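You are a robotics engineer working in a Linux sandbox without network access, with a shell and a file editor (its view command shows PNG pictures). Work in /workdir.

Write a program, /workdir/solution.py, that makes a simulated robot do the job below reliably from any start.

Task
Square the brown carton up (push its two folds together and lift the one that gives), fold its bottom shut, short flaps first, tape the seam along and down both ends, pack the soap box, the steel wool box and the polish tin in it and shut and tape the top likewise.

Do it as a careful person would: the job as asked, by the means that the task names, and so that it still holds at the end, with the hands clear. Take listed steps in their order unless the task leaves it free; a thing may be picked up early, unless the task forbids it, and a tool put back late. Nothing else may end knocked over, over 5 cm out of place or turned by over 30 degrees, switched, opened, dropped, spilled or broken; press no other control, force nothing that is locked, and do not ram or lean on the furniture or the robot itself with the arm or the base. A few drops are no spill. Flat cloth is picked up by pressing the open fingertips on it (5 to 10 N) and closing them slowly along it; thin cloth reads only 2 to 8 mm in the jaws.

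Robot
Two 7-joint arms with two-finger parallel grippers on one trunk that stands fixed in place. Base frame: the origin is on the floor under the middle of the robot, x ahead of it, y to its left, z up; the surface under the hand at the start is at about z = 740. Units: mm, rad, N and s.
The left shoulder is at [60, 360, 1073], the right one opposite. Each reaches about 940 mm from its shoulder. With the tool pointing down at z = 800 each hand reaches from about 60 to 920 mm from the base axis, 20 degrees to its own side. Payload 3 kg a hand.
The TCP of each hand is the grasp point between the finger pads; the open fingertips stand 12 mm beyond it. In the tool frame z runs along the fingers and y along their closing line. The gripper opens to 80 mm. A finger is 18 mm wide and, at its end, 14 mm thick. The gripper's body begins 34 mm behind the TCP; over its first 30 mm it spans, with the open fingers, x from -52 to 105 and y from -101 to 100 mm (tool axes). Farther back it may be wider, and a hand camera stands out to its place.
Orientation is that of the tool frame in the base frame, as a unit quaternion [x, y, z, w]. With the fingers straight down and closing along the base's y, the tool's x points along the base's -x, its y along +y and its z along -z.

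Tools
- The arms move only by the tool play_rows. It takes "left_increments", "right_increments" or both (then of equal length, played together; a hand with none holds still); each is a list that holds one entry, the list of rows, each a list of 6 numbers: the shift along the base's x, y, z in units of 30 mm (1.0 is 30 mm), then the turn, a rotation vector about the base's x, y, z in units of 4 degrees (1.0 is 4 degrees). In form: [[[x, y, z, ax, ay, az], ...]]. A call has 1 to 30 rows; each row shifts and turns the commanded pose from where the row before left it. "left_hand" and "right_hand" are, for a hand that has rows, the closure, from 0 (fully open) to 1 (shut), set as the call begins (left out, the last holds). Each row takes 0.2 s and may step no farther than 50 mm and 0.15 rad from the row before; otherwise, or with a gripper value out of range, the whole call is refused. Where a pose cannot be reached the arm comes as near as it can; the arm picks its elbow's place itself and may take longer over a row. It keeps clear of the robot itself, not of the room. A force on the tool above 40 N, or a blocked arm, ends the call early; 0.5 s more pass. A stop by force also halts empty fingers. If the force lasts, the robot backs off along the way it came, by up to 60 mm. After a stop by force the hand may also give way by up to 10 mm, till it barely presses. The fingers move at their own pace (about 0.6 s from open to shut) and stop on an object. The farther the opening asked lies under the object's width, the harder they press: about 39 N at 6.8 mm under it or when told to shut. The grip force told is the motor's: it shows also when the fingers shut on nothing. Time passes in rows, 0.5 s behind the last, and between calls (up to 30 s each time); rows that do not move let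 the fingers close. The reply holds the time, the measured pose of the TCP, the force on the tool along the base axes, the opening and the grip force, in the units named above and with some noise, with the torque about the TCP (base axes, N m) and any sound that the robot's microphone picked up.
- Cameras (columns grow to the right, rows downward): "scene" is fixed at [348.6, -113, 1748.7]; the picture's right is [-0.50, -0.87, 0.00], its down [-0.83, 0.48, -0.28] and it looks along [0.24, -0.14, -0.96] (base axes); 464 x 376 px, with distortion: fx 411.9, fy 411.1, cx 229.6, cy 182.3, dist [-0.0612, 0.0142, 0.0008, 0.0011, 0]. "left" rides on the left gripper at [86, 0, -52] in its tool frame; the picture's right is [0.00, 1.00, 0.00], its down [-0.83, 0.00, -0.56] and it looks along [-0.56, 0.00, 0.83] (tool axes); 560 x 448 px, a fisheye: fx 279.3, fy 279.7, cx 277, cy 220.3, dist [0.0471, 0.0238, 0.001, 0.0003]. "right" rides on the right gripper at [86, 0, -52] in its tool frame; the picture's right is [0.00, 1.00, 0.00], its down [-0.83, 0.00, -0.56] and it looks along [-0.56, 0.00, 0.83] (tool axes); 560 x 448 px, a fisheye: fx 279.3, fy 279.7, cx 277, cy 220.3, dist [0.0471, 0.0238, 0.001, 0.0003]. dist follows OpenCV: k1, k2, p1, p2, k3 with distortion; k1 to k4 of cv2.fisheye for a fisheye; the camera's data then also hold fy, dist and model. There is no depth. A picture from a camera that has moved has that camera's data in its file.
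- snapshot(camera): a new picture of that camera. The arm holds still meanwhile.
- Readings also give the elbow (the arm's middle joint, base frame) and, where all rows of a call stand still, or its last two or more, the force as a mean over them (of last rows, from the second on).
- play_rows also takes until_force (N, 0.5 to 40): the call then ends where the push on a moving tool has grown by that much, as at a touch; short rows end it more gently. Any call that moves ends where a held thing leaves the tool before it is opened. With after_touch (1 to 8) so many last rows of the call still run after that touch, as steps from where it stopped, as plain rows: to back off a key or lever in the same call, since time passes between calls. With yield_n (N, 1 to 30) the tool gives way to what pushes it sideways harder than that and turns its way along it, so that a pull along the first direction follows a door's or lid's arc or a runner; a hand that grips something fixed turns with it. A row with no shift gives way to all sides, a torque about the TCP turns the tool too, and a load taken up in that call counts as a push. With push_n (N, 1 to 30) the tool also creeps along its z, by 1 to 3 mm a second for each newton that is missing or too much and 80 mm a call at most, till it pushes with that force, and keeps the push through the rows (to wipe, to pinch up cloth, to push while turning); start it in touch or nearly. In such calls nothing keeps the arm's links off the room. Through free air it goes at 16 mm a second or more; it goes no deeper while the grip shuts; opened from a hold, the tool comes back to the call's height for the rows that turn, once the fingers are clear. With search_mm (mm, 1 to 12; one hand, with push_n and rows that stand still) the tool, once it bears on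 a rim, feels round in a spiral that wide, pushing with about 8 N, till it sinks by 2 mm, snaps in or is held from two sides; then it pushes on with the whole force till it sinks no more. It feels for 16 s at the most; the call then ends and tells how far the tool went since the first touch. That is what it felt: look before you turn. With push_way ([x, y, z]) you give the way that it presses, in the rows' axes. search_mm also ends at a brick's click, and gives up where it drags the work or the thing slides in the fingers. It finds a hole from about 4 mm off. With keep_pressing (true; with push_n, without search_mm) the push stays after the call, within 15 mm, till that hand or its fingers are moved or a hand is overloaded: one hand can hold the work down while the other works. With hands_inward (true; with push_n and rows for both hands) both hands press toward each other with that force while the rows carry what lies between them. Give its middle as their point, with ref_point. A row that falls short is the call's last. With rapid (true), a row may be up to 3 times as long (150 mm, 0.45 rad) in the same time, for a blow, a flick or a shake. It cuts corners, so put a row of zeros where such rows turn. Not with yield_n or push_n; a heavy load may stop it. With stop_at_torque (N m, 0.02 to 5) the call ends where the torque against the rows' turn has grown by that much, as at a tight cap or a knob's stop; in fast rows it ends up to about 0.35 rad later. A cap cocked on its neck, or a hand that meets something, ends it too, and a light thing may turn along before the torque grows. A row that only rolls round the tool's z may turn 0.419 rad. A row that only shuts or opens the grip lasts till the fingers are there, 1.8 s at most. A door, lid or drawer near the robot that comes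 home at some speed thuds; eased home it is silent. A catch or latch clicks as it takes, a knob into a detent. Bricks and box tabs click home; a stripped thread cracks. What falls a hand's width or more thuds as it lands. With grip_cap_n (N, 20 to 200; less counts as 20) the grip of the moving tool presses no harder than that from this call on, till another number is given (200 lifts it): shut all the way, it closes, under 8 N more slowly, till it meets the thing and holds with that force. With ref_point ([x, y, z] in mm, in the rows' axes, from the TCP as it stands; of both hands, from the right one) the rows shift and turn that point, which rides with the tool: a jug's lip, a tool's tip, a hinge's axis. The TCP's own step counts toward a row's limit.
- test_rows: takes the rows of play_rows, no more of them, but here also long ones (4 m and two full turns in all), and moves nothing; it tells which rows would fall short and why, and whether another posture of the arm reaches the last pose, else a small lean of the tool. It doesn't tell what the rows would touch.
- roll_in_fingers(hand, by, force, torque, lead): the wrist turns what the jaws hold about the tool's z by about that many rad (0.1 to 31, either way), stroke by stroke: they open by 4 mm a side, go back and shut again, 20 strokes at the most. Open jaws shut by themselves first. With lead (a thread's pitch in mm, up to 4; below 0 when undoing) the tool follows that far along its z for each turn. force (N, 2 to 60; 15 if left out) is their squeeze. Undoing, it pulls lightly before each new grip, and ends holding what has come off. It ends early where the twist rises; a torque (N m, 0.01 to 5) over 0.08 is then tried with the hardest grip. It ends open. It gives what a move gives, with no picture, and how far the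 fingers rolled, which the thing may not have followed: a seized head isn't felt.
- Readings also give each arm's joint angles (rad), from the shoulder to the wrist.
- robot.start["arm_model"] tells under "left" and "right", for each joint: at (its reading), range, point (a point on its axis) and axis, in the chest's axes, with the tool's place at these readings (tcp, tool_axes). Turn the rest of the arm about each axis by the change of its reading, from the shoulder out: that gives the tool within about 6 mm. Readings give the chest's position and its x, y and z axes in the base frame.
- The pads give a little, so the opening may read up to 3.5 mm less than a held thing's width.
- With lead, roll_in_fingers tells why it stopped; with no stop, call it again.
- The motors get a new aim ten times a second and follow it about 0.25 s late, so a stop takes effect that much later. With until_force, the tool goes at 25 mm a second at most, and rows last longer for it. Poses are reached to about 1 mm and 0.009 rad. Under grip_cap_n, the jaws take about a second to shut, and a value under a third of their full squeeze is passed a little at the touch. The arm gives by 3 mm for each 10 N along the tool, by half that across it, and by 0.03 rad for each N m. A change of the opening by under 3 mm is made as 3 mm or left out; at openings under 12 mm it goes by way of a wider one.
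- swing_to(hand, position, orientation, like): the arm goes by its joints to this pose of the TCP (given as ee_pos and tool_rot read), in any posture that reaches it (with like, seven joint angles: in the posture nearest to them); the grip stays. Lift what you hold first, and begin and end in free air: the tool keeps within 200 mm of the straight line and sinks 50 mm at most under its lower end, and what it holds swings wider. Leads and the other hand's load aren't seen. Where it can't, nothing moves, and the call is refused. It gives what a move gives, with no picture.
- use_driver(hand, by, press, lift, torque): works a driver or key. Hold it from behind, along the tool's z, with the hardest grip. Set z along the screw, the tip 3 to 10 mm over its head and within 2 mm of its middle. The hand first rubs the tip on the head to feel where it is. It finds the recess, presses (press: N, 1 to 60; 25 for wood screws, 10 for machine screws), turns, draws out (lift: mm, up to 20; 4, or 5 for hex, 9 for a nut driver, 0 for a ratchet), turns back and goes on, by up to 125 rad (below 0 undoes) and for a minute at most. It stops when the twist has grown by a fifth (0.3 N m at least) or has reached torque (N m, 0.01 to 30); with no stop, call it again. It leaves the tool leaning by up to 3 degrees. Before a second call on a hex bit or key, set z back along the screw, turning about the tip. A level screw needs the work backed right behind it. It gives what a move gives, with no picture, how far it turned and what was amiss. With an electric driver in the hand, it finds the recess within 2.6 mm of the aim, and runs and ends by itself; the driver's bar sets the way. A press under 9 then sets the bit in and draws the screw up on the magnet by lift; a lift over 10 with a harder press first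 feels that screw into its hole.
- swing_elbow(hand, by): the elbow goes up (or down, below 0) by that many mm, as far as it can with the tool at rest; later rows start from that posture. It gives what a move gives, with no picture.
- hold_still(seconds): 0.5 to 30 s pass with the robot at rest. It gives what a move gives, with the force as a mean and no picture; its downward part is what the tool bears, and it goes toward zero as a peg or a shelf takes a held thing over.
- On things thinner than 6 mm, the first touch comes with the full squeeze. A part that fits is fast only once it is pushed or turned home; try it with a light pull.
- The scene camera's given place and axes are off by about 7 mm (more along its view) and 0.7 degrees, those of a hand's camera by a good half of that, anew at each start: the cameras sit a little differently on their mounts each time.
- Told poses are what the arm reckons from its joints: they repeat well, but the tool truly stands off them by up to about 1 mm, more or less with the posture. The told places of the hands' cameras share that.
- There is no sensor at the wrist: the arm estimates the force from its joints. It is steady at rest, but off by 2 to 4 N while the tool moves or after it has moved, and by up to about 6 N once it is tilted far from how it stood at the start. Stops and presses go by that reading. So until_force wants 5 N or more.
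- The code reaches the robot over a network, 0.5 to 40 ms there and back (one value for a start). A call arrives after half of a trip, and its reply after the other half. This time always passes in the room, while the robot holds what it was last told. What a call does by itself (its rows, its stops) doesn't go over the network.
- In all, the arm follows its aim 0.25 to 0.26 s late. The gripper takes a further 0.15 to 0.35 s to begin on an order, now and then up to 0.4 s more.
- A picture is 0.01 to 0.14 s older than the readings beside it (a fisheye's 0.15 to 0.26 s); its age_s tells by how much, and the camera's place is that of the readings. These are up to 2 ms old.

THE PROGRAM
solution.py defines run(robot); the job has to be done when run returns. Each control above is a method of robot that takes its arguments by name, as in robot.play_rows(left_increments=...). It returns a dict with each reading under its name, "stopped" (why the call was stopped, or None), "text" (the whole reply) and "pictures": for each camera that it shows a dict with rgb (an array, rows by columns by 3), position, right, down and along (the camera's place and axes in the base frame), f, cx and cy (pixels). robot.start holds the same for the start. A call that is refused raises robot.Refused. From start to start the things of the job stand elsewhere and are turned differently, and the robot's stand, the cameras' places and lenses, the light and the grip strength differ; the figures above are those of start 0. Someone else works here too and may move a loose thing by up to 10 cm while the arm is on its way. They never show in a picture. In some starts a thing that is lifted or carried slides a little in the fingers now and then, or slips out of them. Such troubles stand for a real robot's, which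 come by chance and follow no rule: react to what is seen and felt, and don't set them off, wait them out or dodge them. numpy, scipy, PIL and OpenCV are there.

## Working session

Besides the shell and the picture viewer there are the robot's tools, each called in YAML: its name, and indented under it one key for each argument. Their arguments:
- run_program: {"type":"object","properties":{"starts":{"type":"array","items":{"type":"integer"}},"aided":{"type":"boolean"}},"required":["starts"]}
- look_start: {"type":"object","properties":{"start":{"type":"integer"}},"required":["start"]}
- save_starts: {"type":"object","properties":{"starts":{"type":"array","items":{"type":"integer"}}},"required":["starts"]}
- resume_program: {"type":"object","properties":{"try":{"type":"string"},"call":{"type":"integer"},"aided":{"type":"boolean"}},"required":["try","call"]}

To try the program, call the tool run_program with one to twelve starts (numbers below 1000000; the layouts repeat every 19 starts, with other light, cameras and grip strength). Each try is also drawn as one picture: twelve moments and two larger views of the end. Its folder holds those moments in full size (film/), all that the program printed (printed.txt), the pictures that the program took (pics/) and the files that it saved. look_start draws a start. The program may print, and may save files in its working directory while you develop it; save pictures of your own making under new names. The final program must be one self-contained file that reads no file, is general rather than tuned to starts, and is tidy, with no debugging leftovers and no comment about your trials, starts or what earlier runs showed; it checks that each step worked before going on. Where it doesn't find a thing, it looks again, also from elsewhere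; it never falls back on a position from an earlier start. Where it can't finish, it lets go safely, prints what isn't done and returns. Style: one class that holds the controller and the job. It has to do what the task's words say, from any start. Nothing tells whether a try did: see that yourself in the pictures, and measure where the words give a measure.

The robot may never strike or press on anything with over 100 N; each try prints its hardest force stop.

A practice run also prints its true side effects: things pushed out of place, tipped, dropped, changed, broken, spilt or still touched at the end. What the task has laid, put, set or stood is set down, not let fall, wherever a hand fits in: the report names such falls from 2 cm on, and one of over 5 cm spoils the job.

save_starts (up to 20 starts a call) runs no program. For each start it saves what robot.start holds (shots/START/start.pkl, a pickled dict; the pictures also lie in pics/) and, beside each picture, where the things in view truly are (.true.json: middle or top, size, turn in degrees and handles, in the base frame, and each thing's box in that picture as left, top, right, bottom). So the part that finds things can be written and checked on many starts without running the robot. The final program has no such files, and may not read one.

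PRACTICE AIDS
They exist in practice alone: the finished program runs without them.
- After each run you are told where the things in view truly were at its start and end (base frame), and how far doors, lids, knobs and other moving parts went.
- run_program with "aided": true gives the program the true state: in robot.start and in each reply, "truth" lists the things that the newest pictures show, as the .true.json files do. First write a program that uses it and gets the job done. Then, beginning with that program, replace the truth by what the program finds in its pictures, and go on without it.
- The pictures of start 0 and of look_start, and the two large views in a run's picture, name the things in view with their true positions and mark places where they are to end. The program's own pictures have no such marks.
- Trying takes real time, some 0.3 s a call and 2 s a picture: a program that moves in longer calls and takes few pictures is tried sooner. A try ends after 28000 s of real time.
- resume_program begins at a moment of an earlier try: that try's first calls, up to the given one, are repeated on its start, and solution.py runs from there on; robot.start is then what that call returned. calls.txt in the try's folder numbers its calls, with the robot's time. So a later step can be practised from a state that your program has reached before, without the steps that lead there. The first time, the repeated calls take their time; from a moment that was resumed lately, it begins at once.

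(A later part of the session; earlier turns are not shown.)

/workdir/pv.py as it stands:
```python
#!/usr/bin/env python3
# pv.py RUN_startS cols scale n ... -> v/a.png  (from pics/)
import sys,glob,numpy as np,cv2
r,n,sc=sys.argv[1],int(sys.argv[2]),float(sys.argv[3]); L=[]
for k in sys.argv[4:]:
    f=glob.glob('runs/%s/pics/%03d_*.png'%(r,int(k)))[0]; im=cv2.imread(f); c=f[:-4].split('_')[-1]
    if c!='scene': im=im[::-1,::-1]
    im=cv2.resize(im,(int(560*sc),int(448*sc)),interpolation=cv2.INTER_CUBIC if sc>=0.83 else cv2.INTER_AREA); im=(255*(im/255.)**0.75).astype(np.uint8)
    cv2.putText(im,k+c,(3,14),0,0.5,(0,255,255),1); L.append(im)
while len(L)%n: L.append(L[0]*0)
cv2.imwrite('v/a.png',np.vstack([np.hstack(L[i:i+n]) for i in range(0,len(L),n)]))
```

View /workdir/v/a.png

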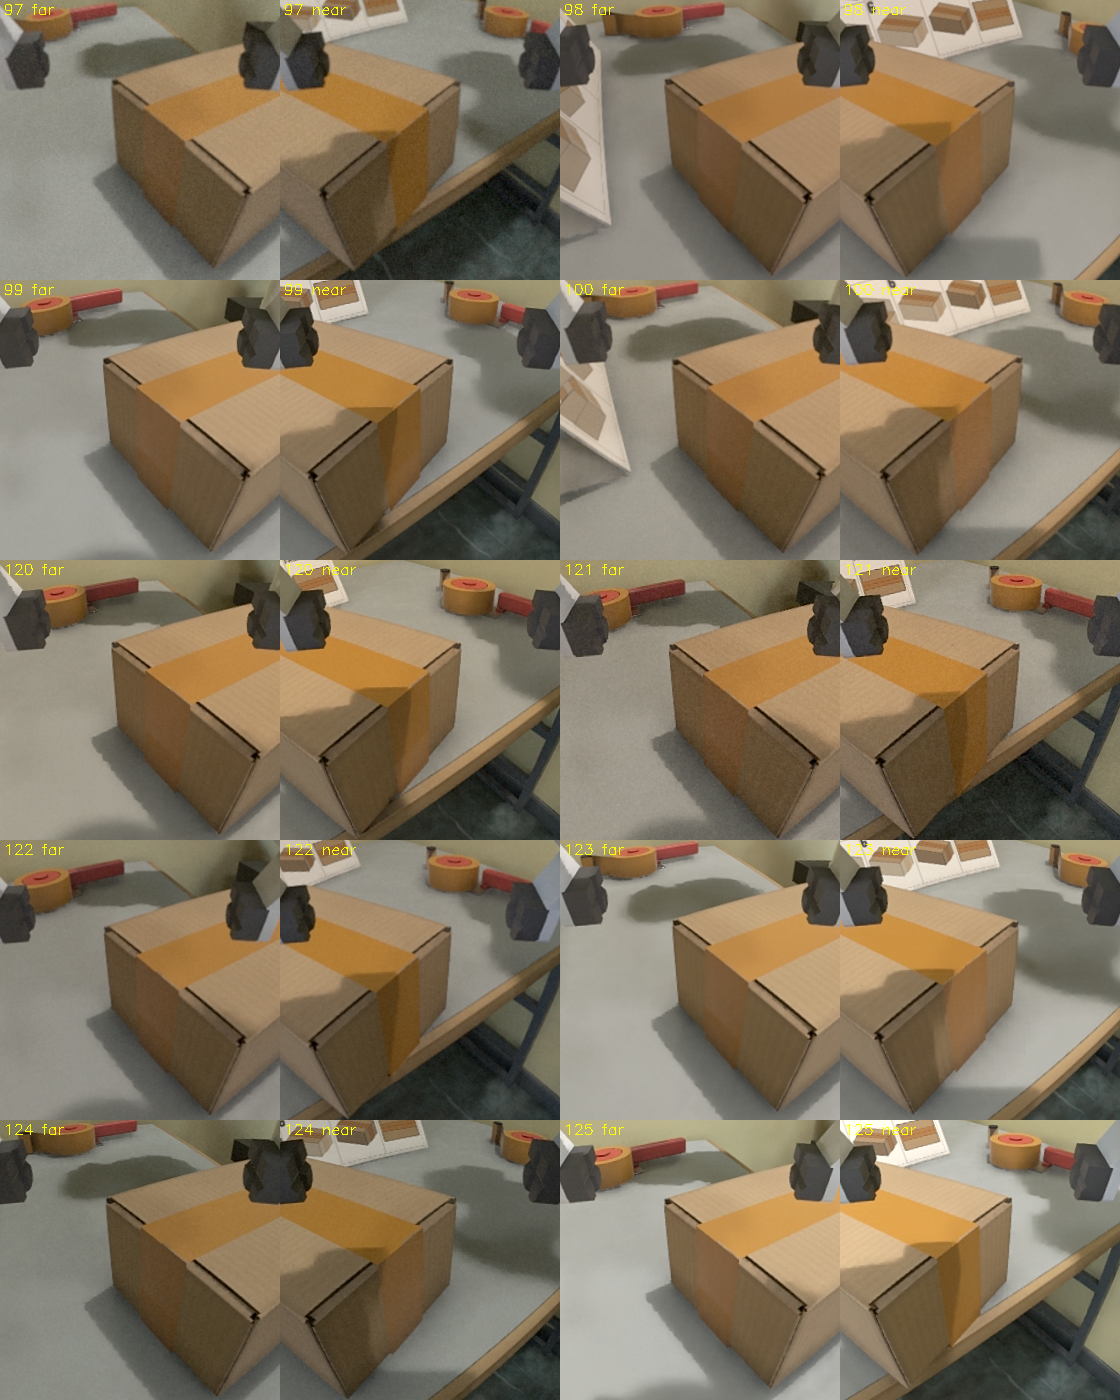

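View /workdir/v/b.png

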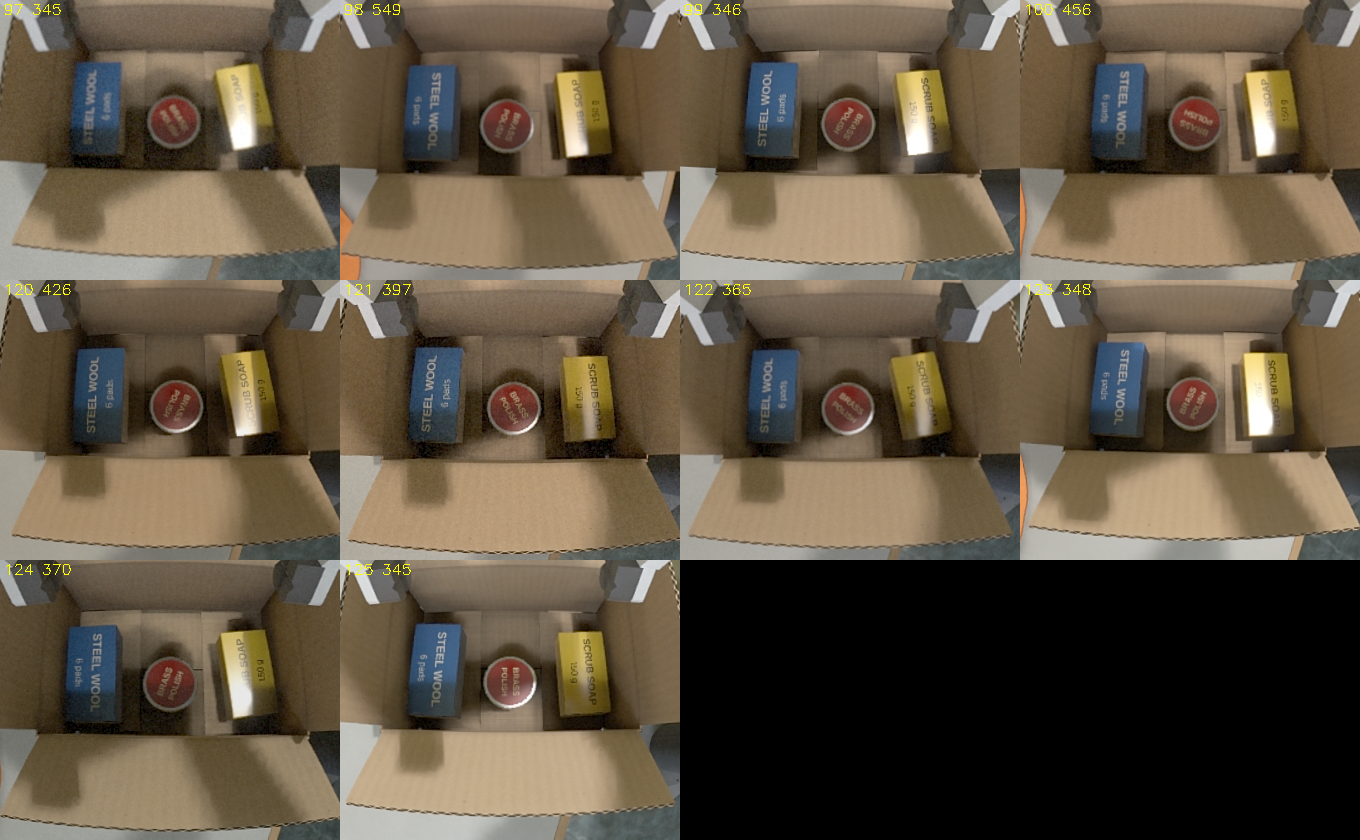

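View /workdir/runs/082_start98/film.png

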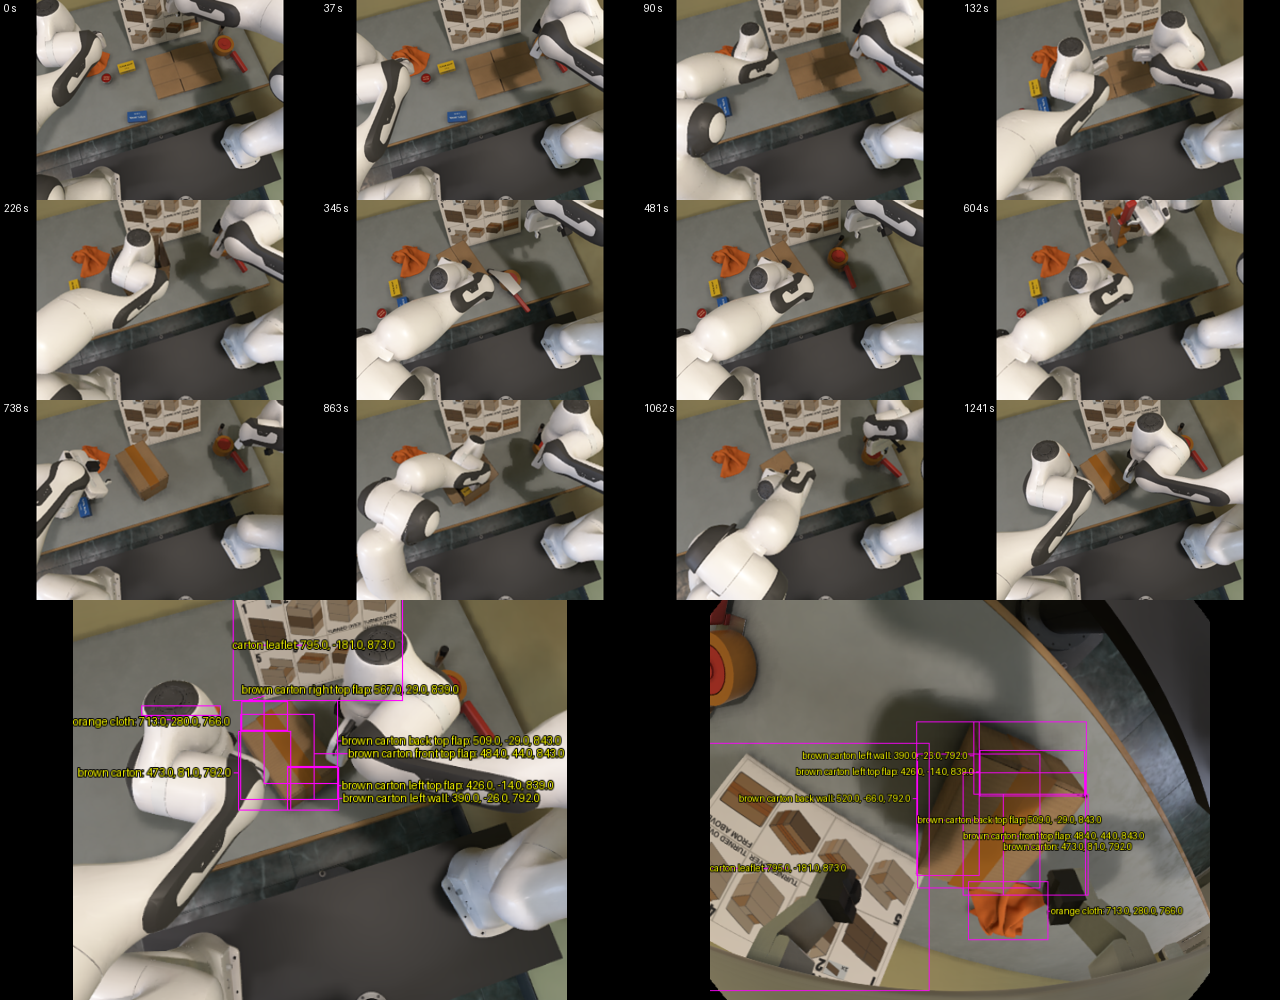

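```bash
cd /workdir && python3 - <<'E'
import glob,json,numpy as np,cv2,os
def sheet(ev,cam,out):
    L=[]
    for s,n in ev:
        calls=open(f'runs/082_start{s}/calls.txt').read().splitlines()
        k=sum('snapshot' in c for c in calls[:n])
        fs=[f for f in sorted(glob.glob(f'runs/082_start{s}/pics/*.png')) if not os.path.basename(f).startswith('000')]
        before=[f for f in fs[:k] if f.endswith(cam+'.png')][-1]
        after=[f for f in fs[k:] if f.endswith(cam+'.png')]
        if cam=='left': after=[f for f in after if not glob.glob(f[:-12]+'%03d_right.png'%(int(f[-12:-9])+1))]
        else:
            print(s,n,[os.path.basename(f)[:-4] for f in fs[k-1:k+6]])
            if 'scene' in fs[k+5]: after=after[4:]
        for f in before,after[0]:
            im=cv2.resize(cv2.imread(f)[::-1,::-1],(320,256),interpolation=cv2.INTER_AREA)
            im=(255*(im/255.)**0.75).astype(np.uint8); cv2.putText(im,f'{s} {os.path.basename(f)[:3]}',(3,14),0,0.5,(0,255,255),1); L.append(im)
    return L
L=sheet([(98,19),(100,45),(100,340),(121,31),(121,68),(122,41),(124,291)],'left',0)+sheet([(98,169),(98,262),(98,312),(98,539),(100,200),(120,146)],'right',0)
while len(L)%4: L.append(L[0]*0)
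cv2.imwrite('v/a.png',np.vstack([np.hstack(L[i:i+4]) for i in range(0,len(L),4)]))
E
cmp solution.py runs/082_start125/solution.py && cmp solution.py runs/081_start87/solution.py && echo "solution.py is the tested file"
```

```text
98 169 ['195_right', '211_right', '213_right', '215_right', '217_right', '219_right', '220_scene']
98 262 ['295_right', '310_right', '312_right', '314_right', '316_right', '318_right', '319_scene']
98 312 ['350_right', '362_right', '364_right', '366_right', '368_right', '370_right', '371_scene']
98 539 ['585_right', '599_right', '601_right', '603_right', '605_right', '607_right', '608_scene']
100 200 ['203_right', '247_right', '249_right', '252_right', '254_right', '256_right', '257_scene']
120 146 ['168_right', '185_right', '187_right', '189_right', '191_right', '193_right', '194_scene']
solution.py is the tested file
```

View /workdir/v/a.png

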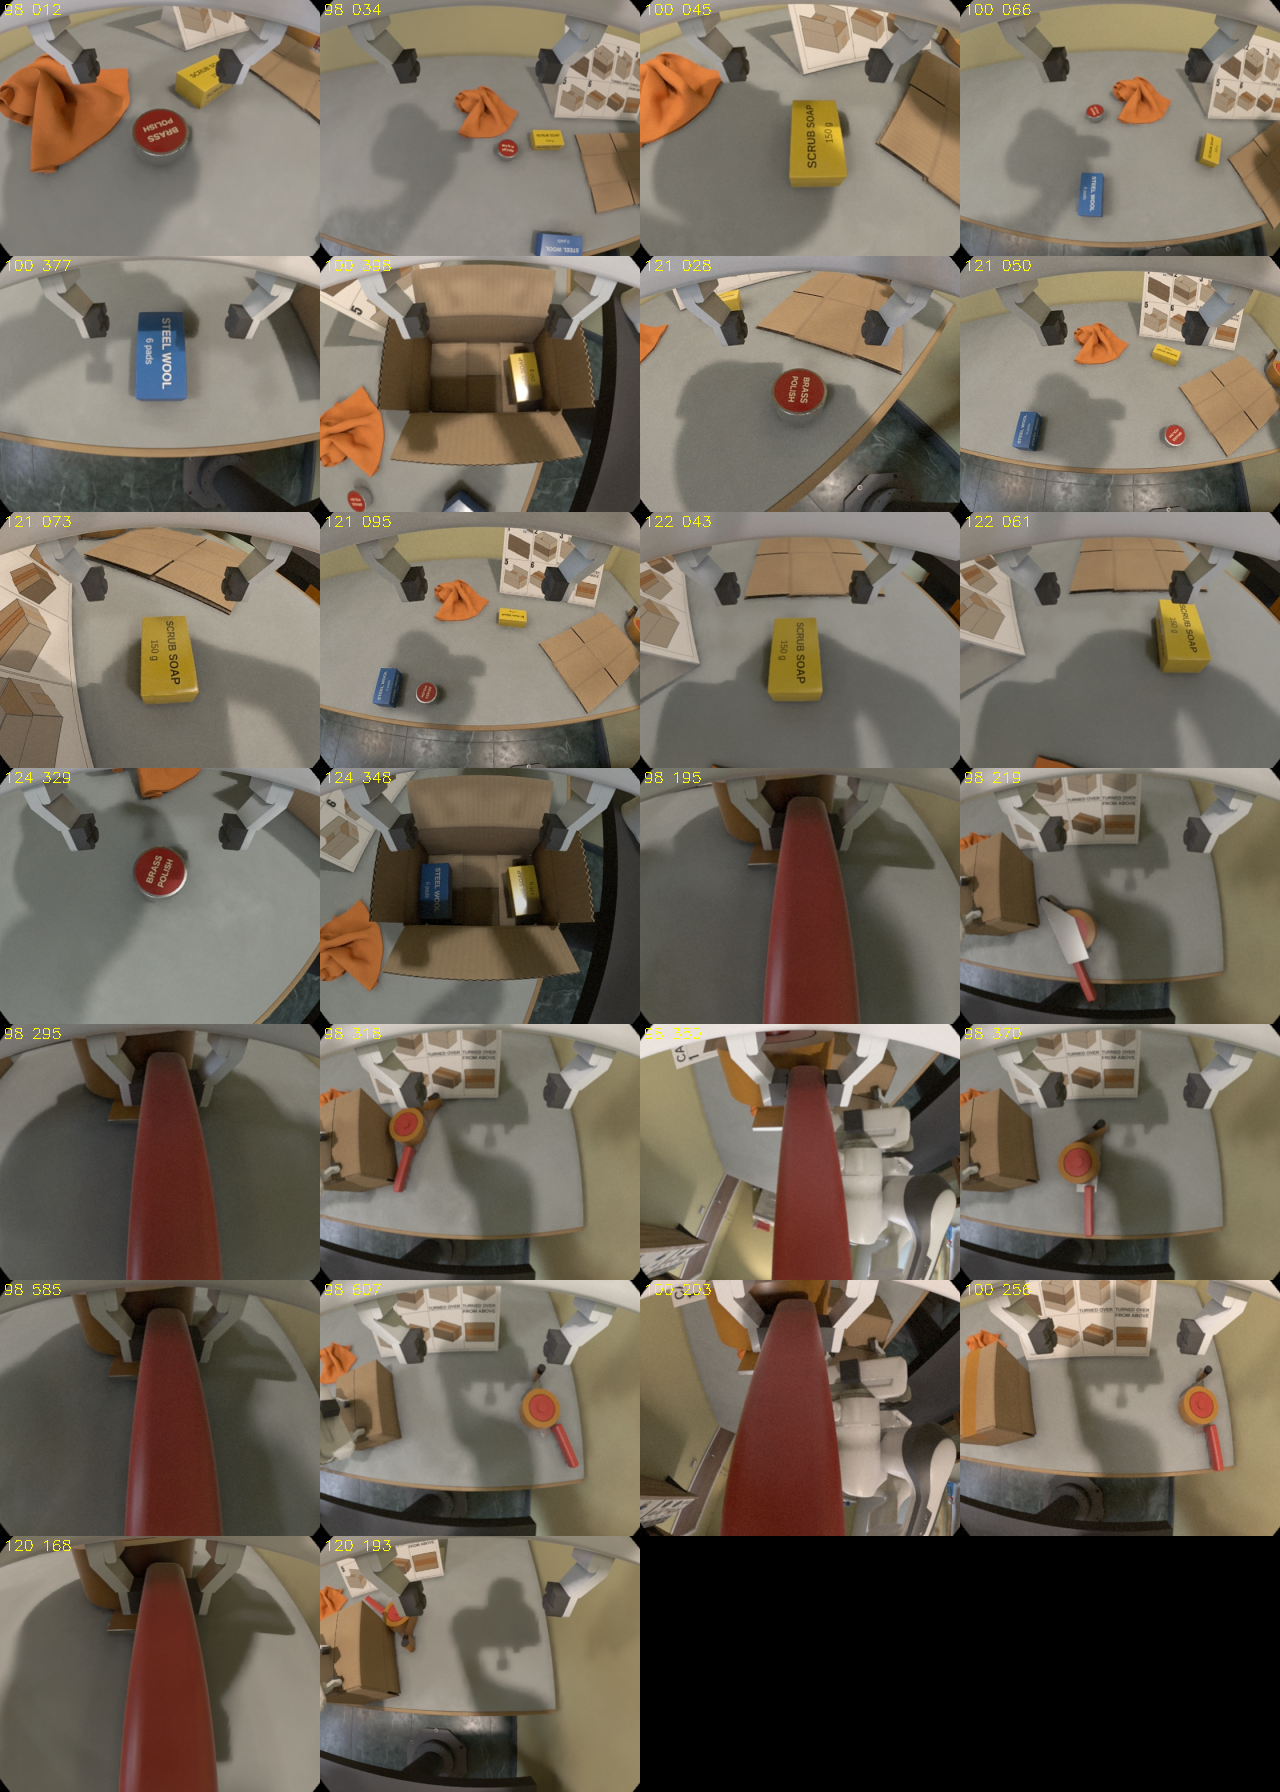

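```bash
cd /workdir && sed -n 283,291p runs/082_start124/calls.txt | tr '\n' ';'; N=$(ls runs/082_start124/pics/*.png | xargs -n1 basename | awk -F_ '$1+0>348 && $1+0<356 {print $1}' | head -2); ./pv.py 082_start124 3 0.55 329 $N
```

```text
283 554.6 s play_rows;284 554.7 s snapshot;285 555.7 s play_rows;286 559.3 s play_rows;287 561.4 s play_rows;288 562.9 s play_rows;289 564.8 s play_rows;290 566.4 s play_rows;291 567.2 s swing_elbow;
```

View /workdir/v/a.png

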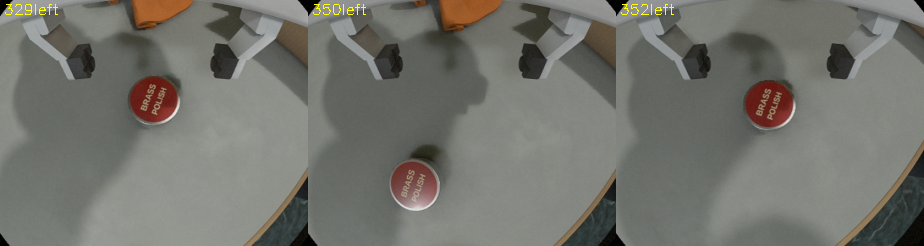

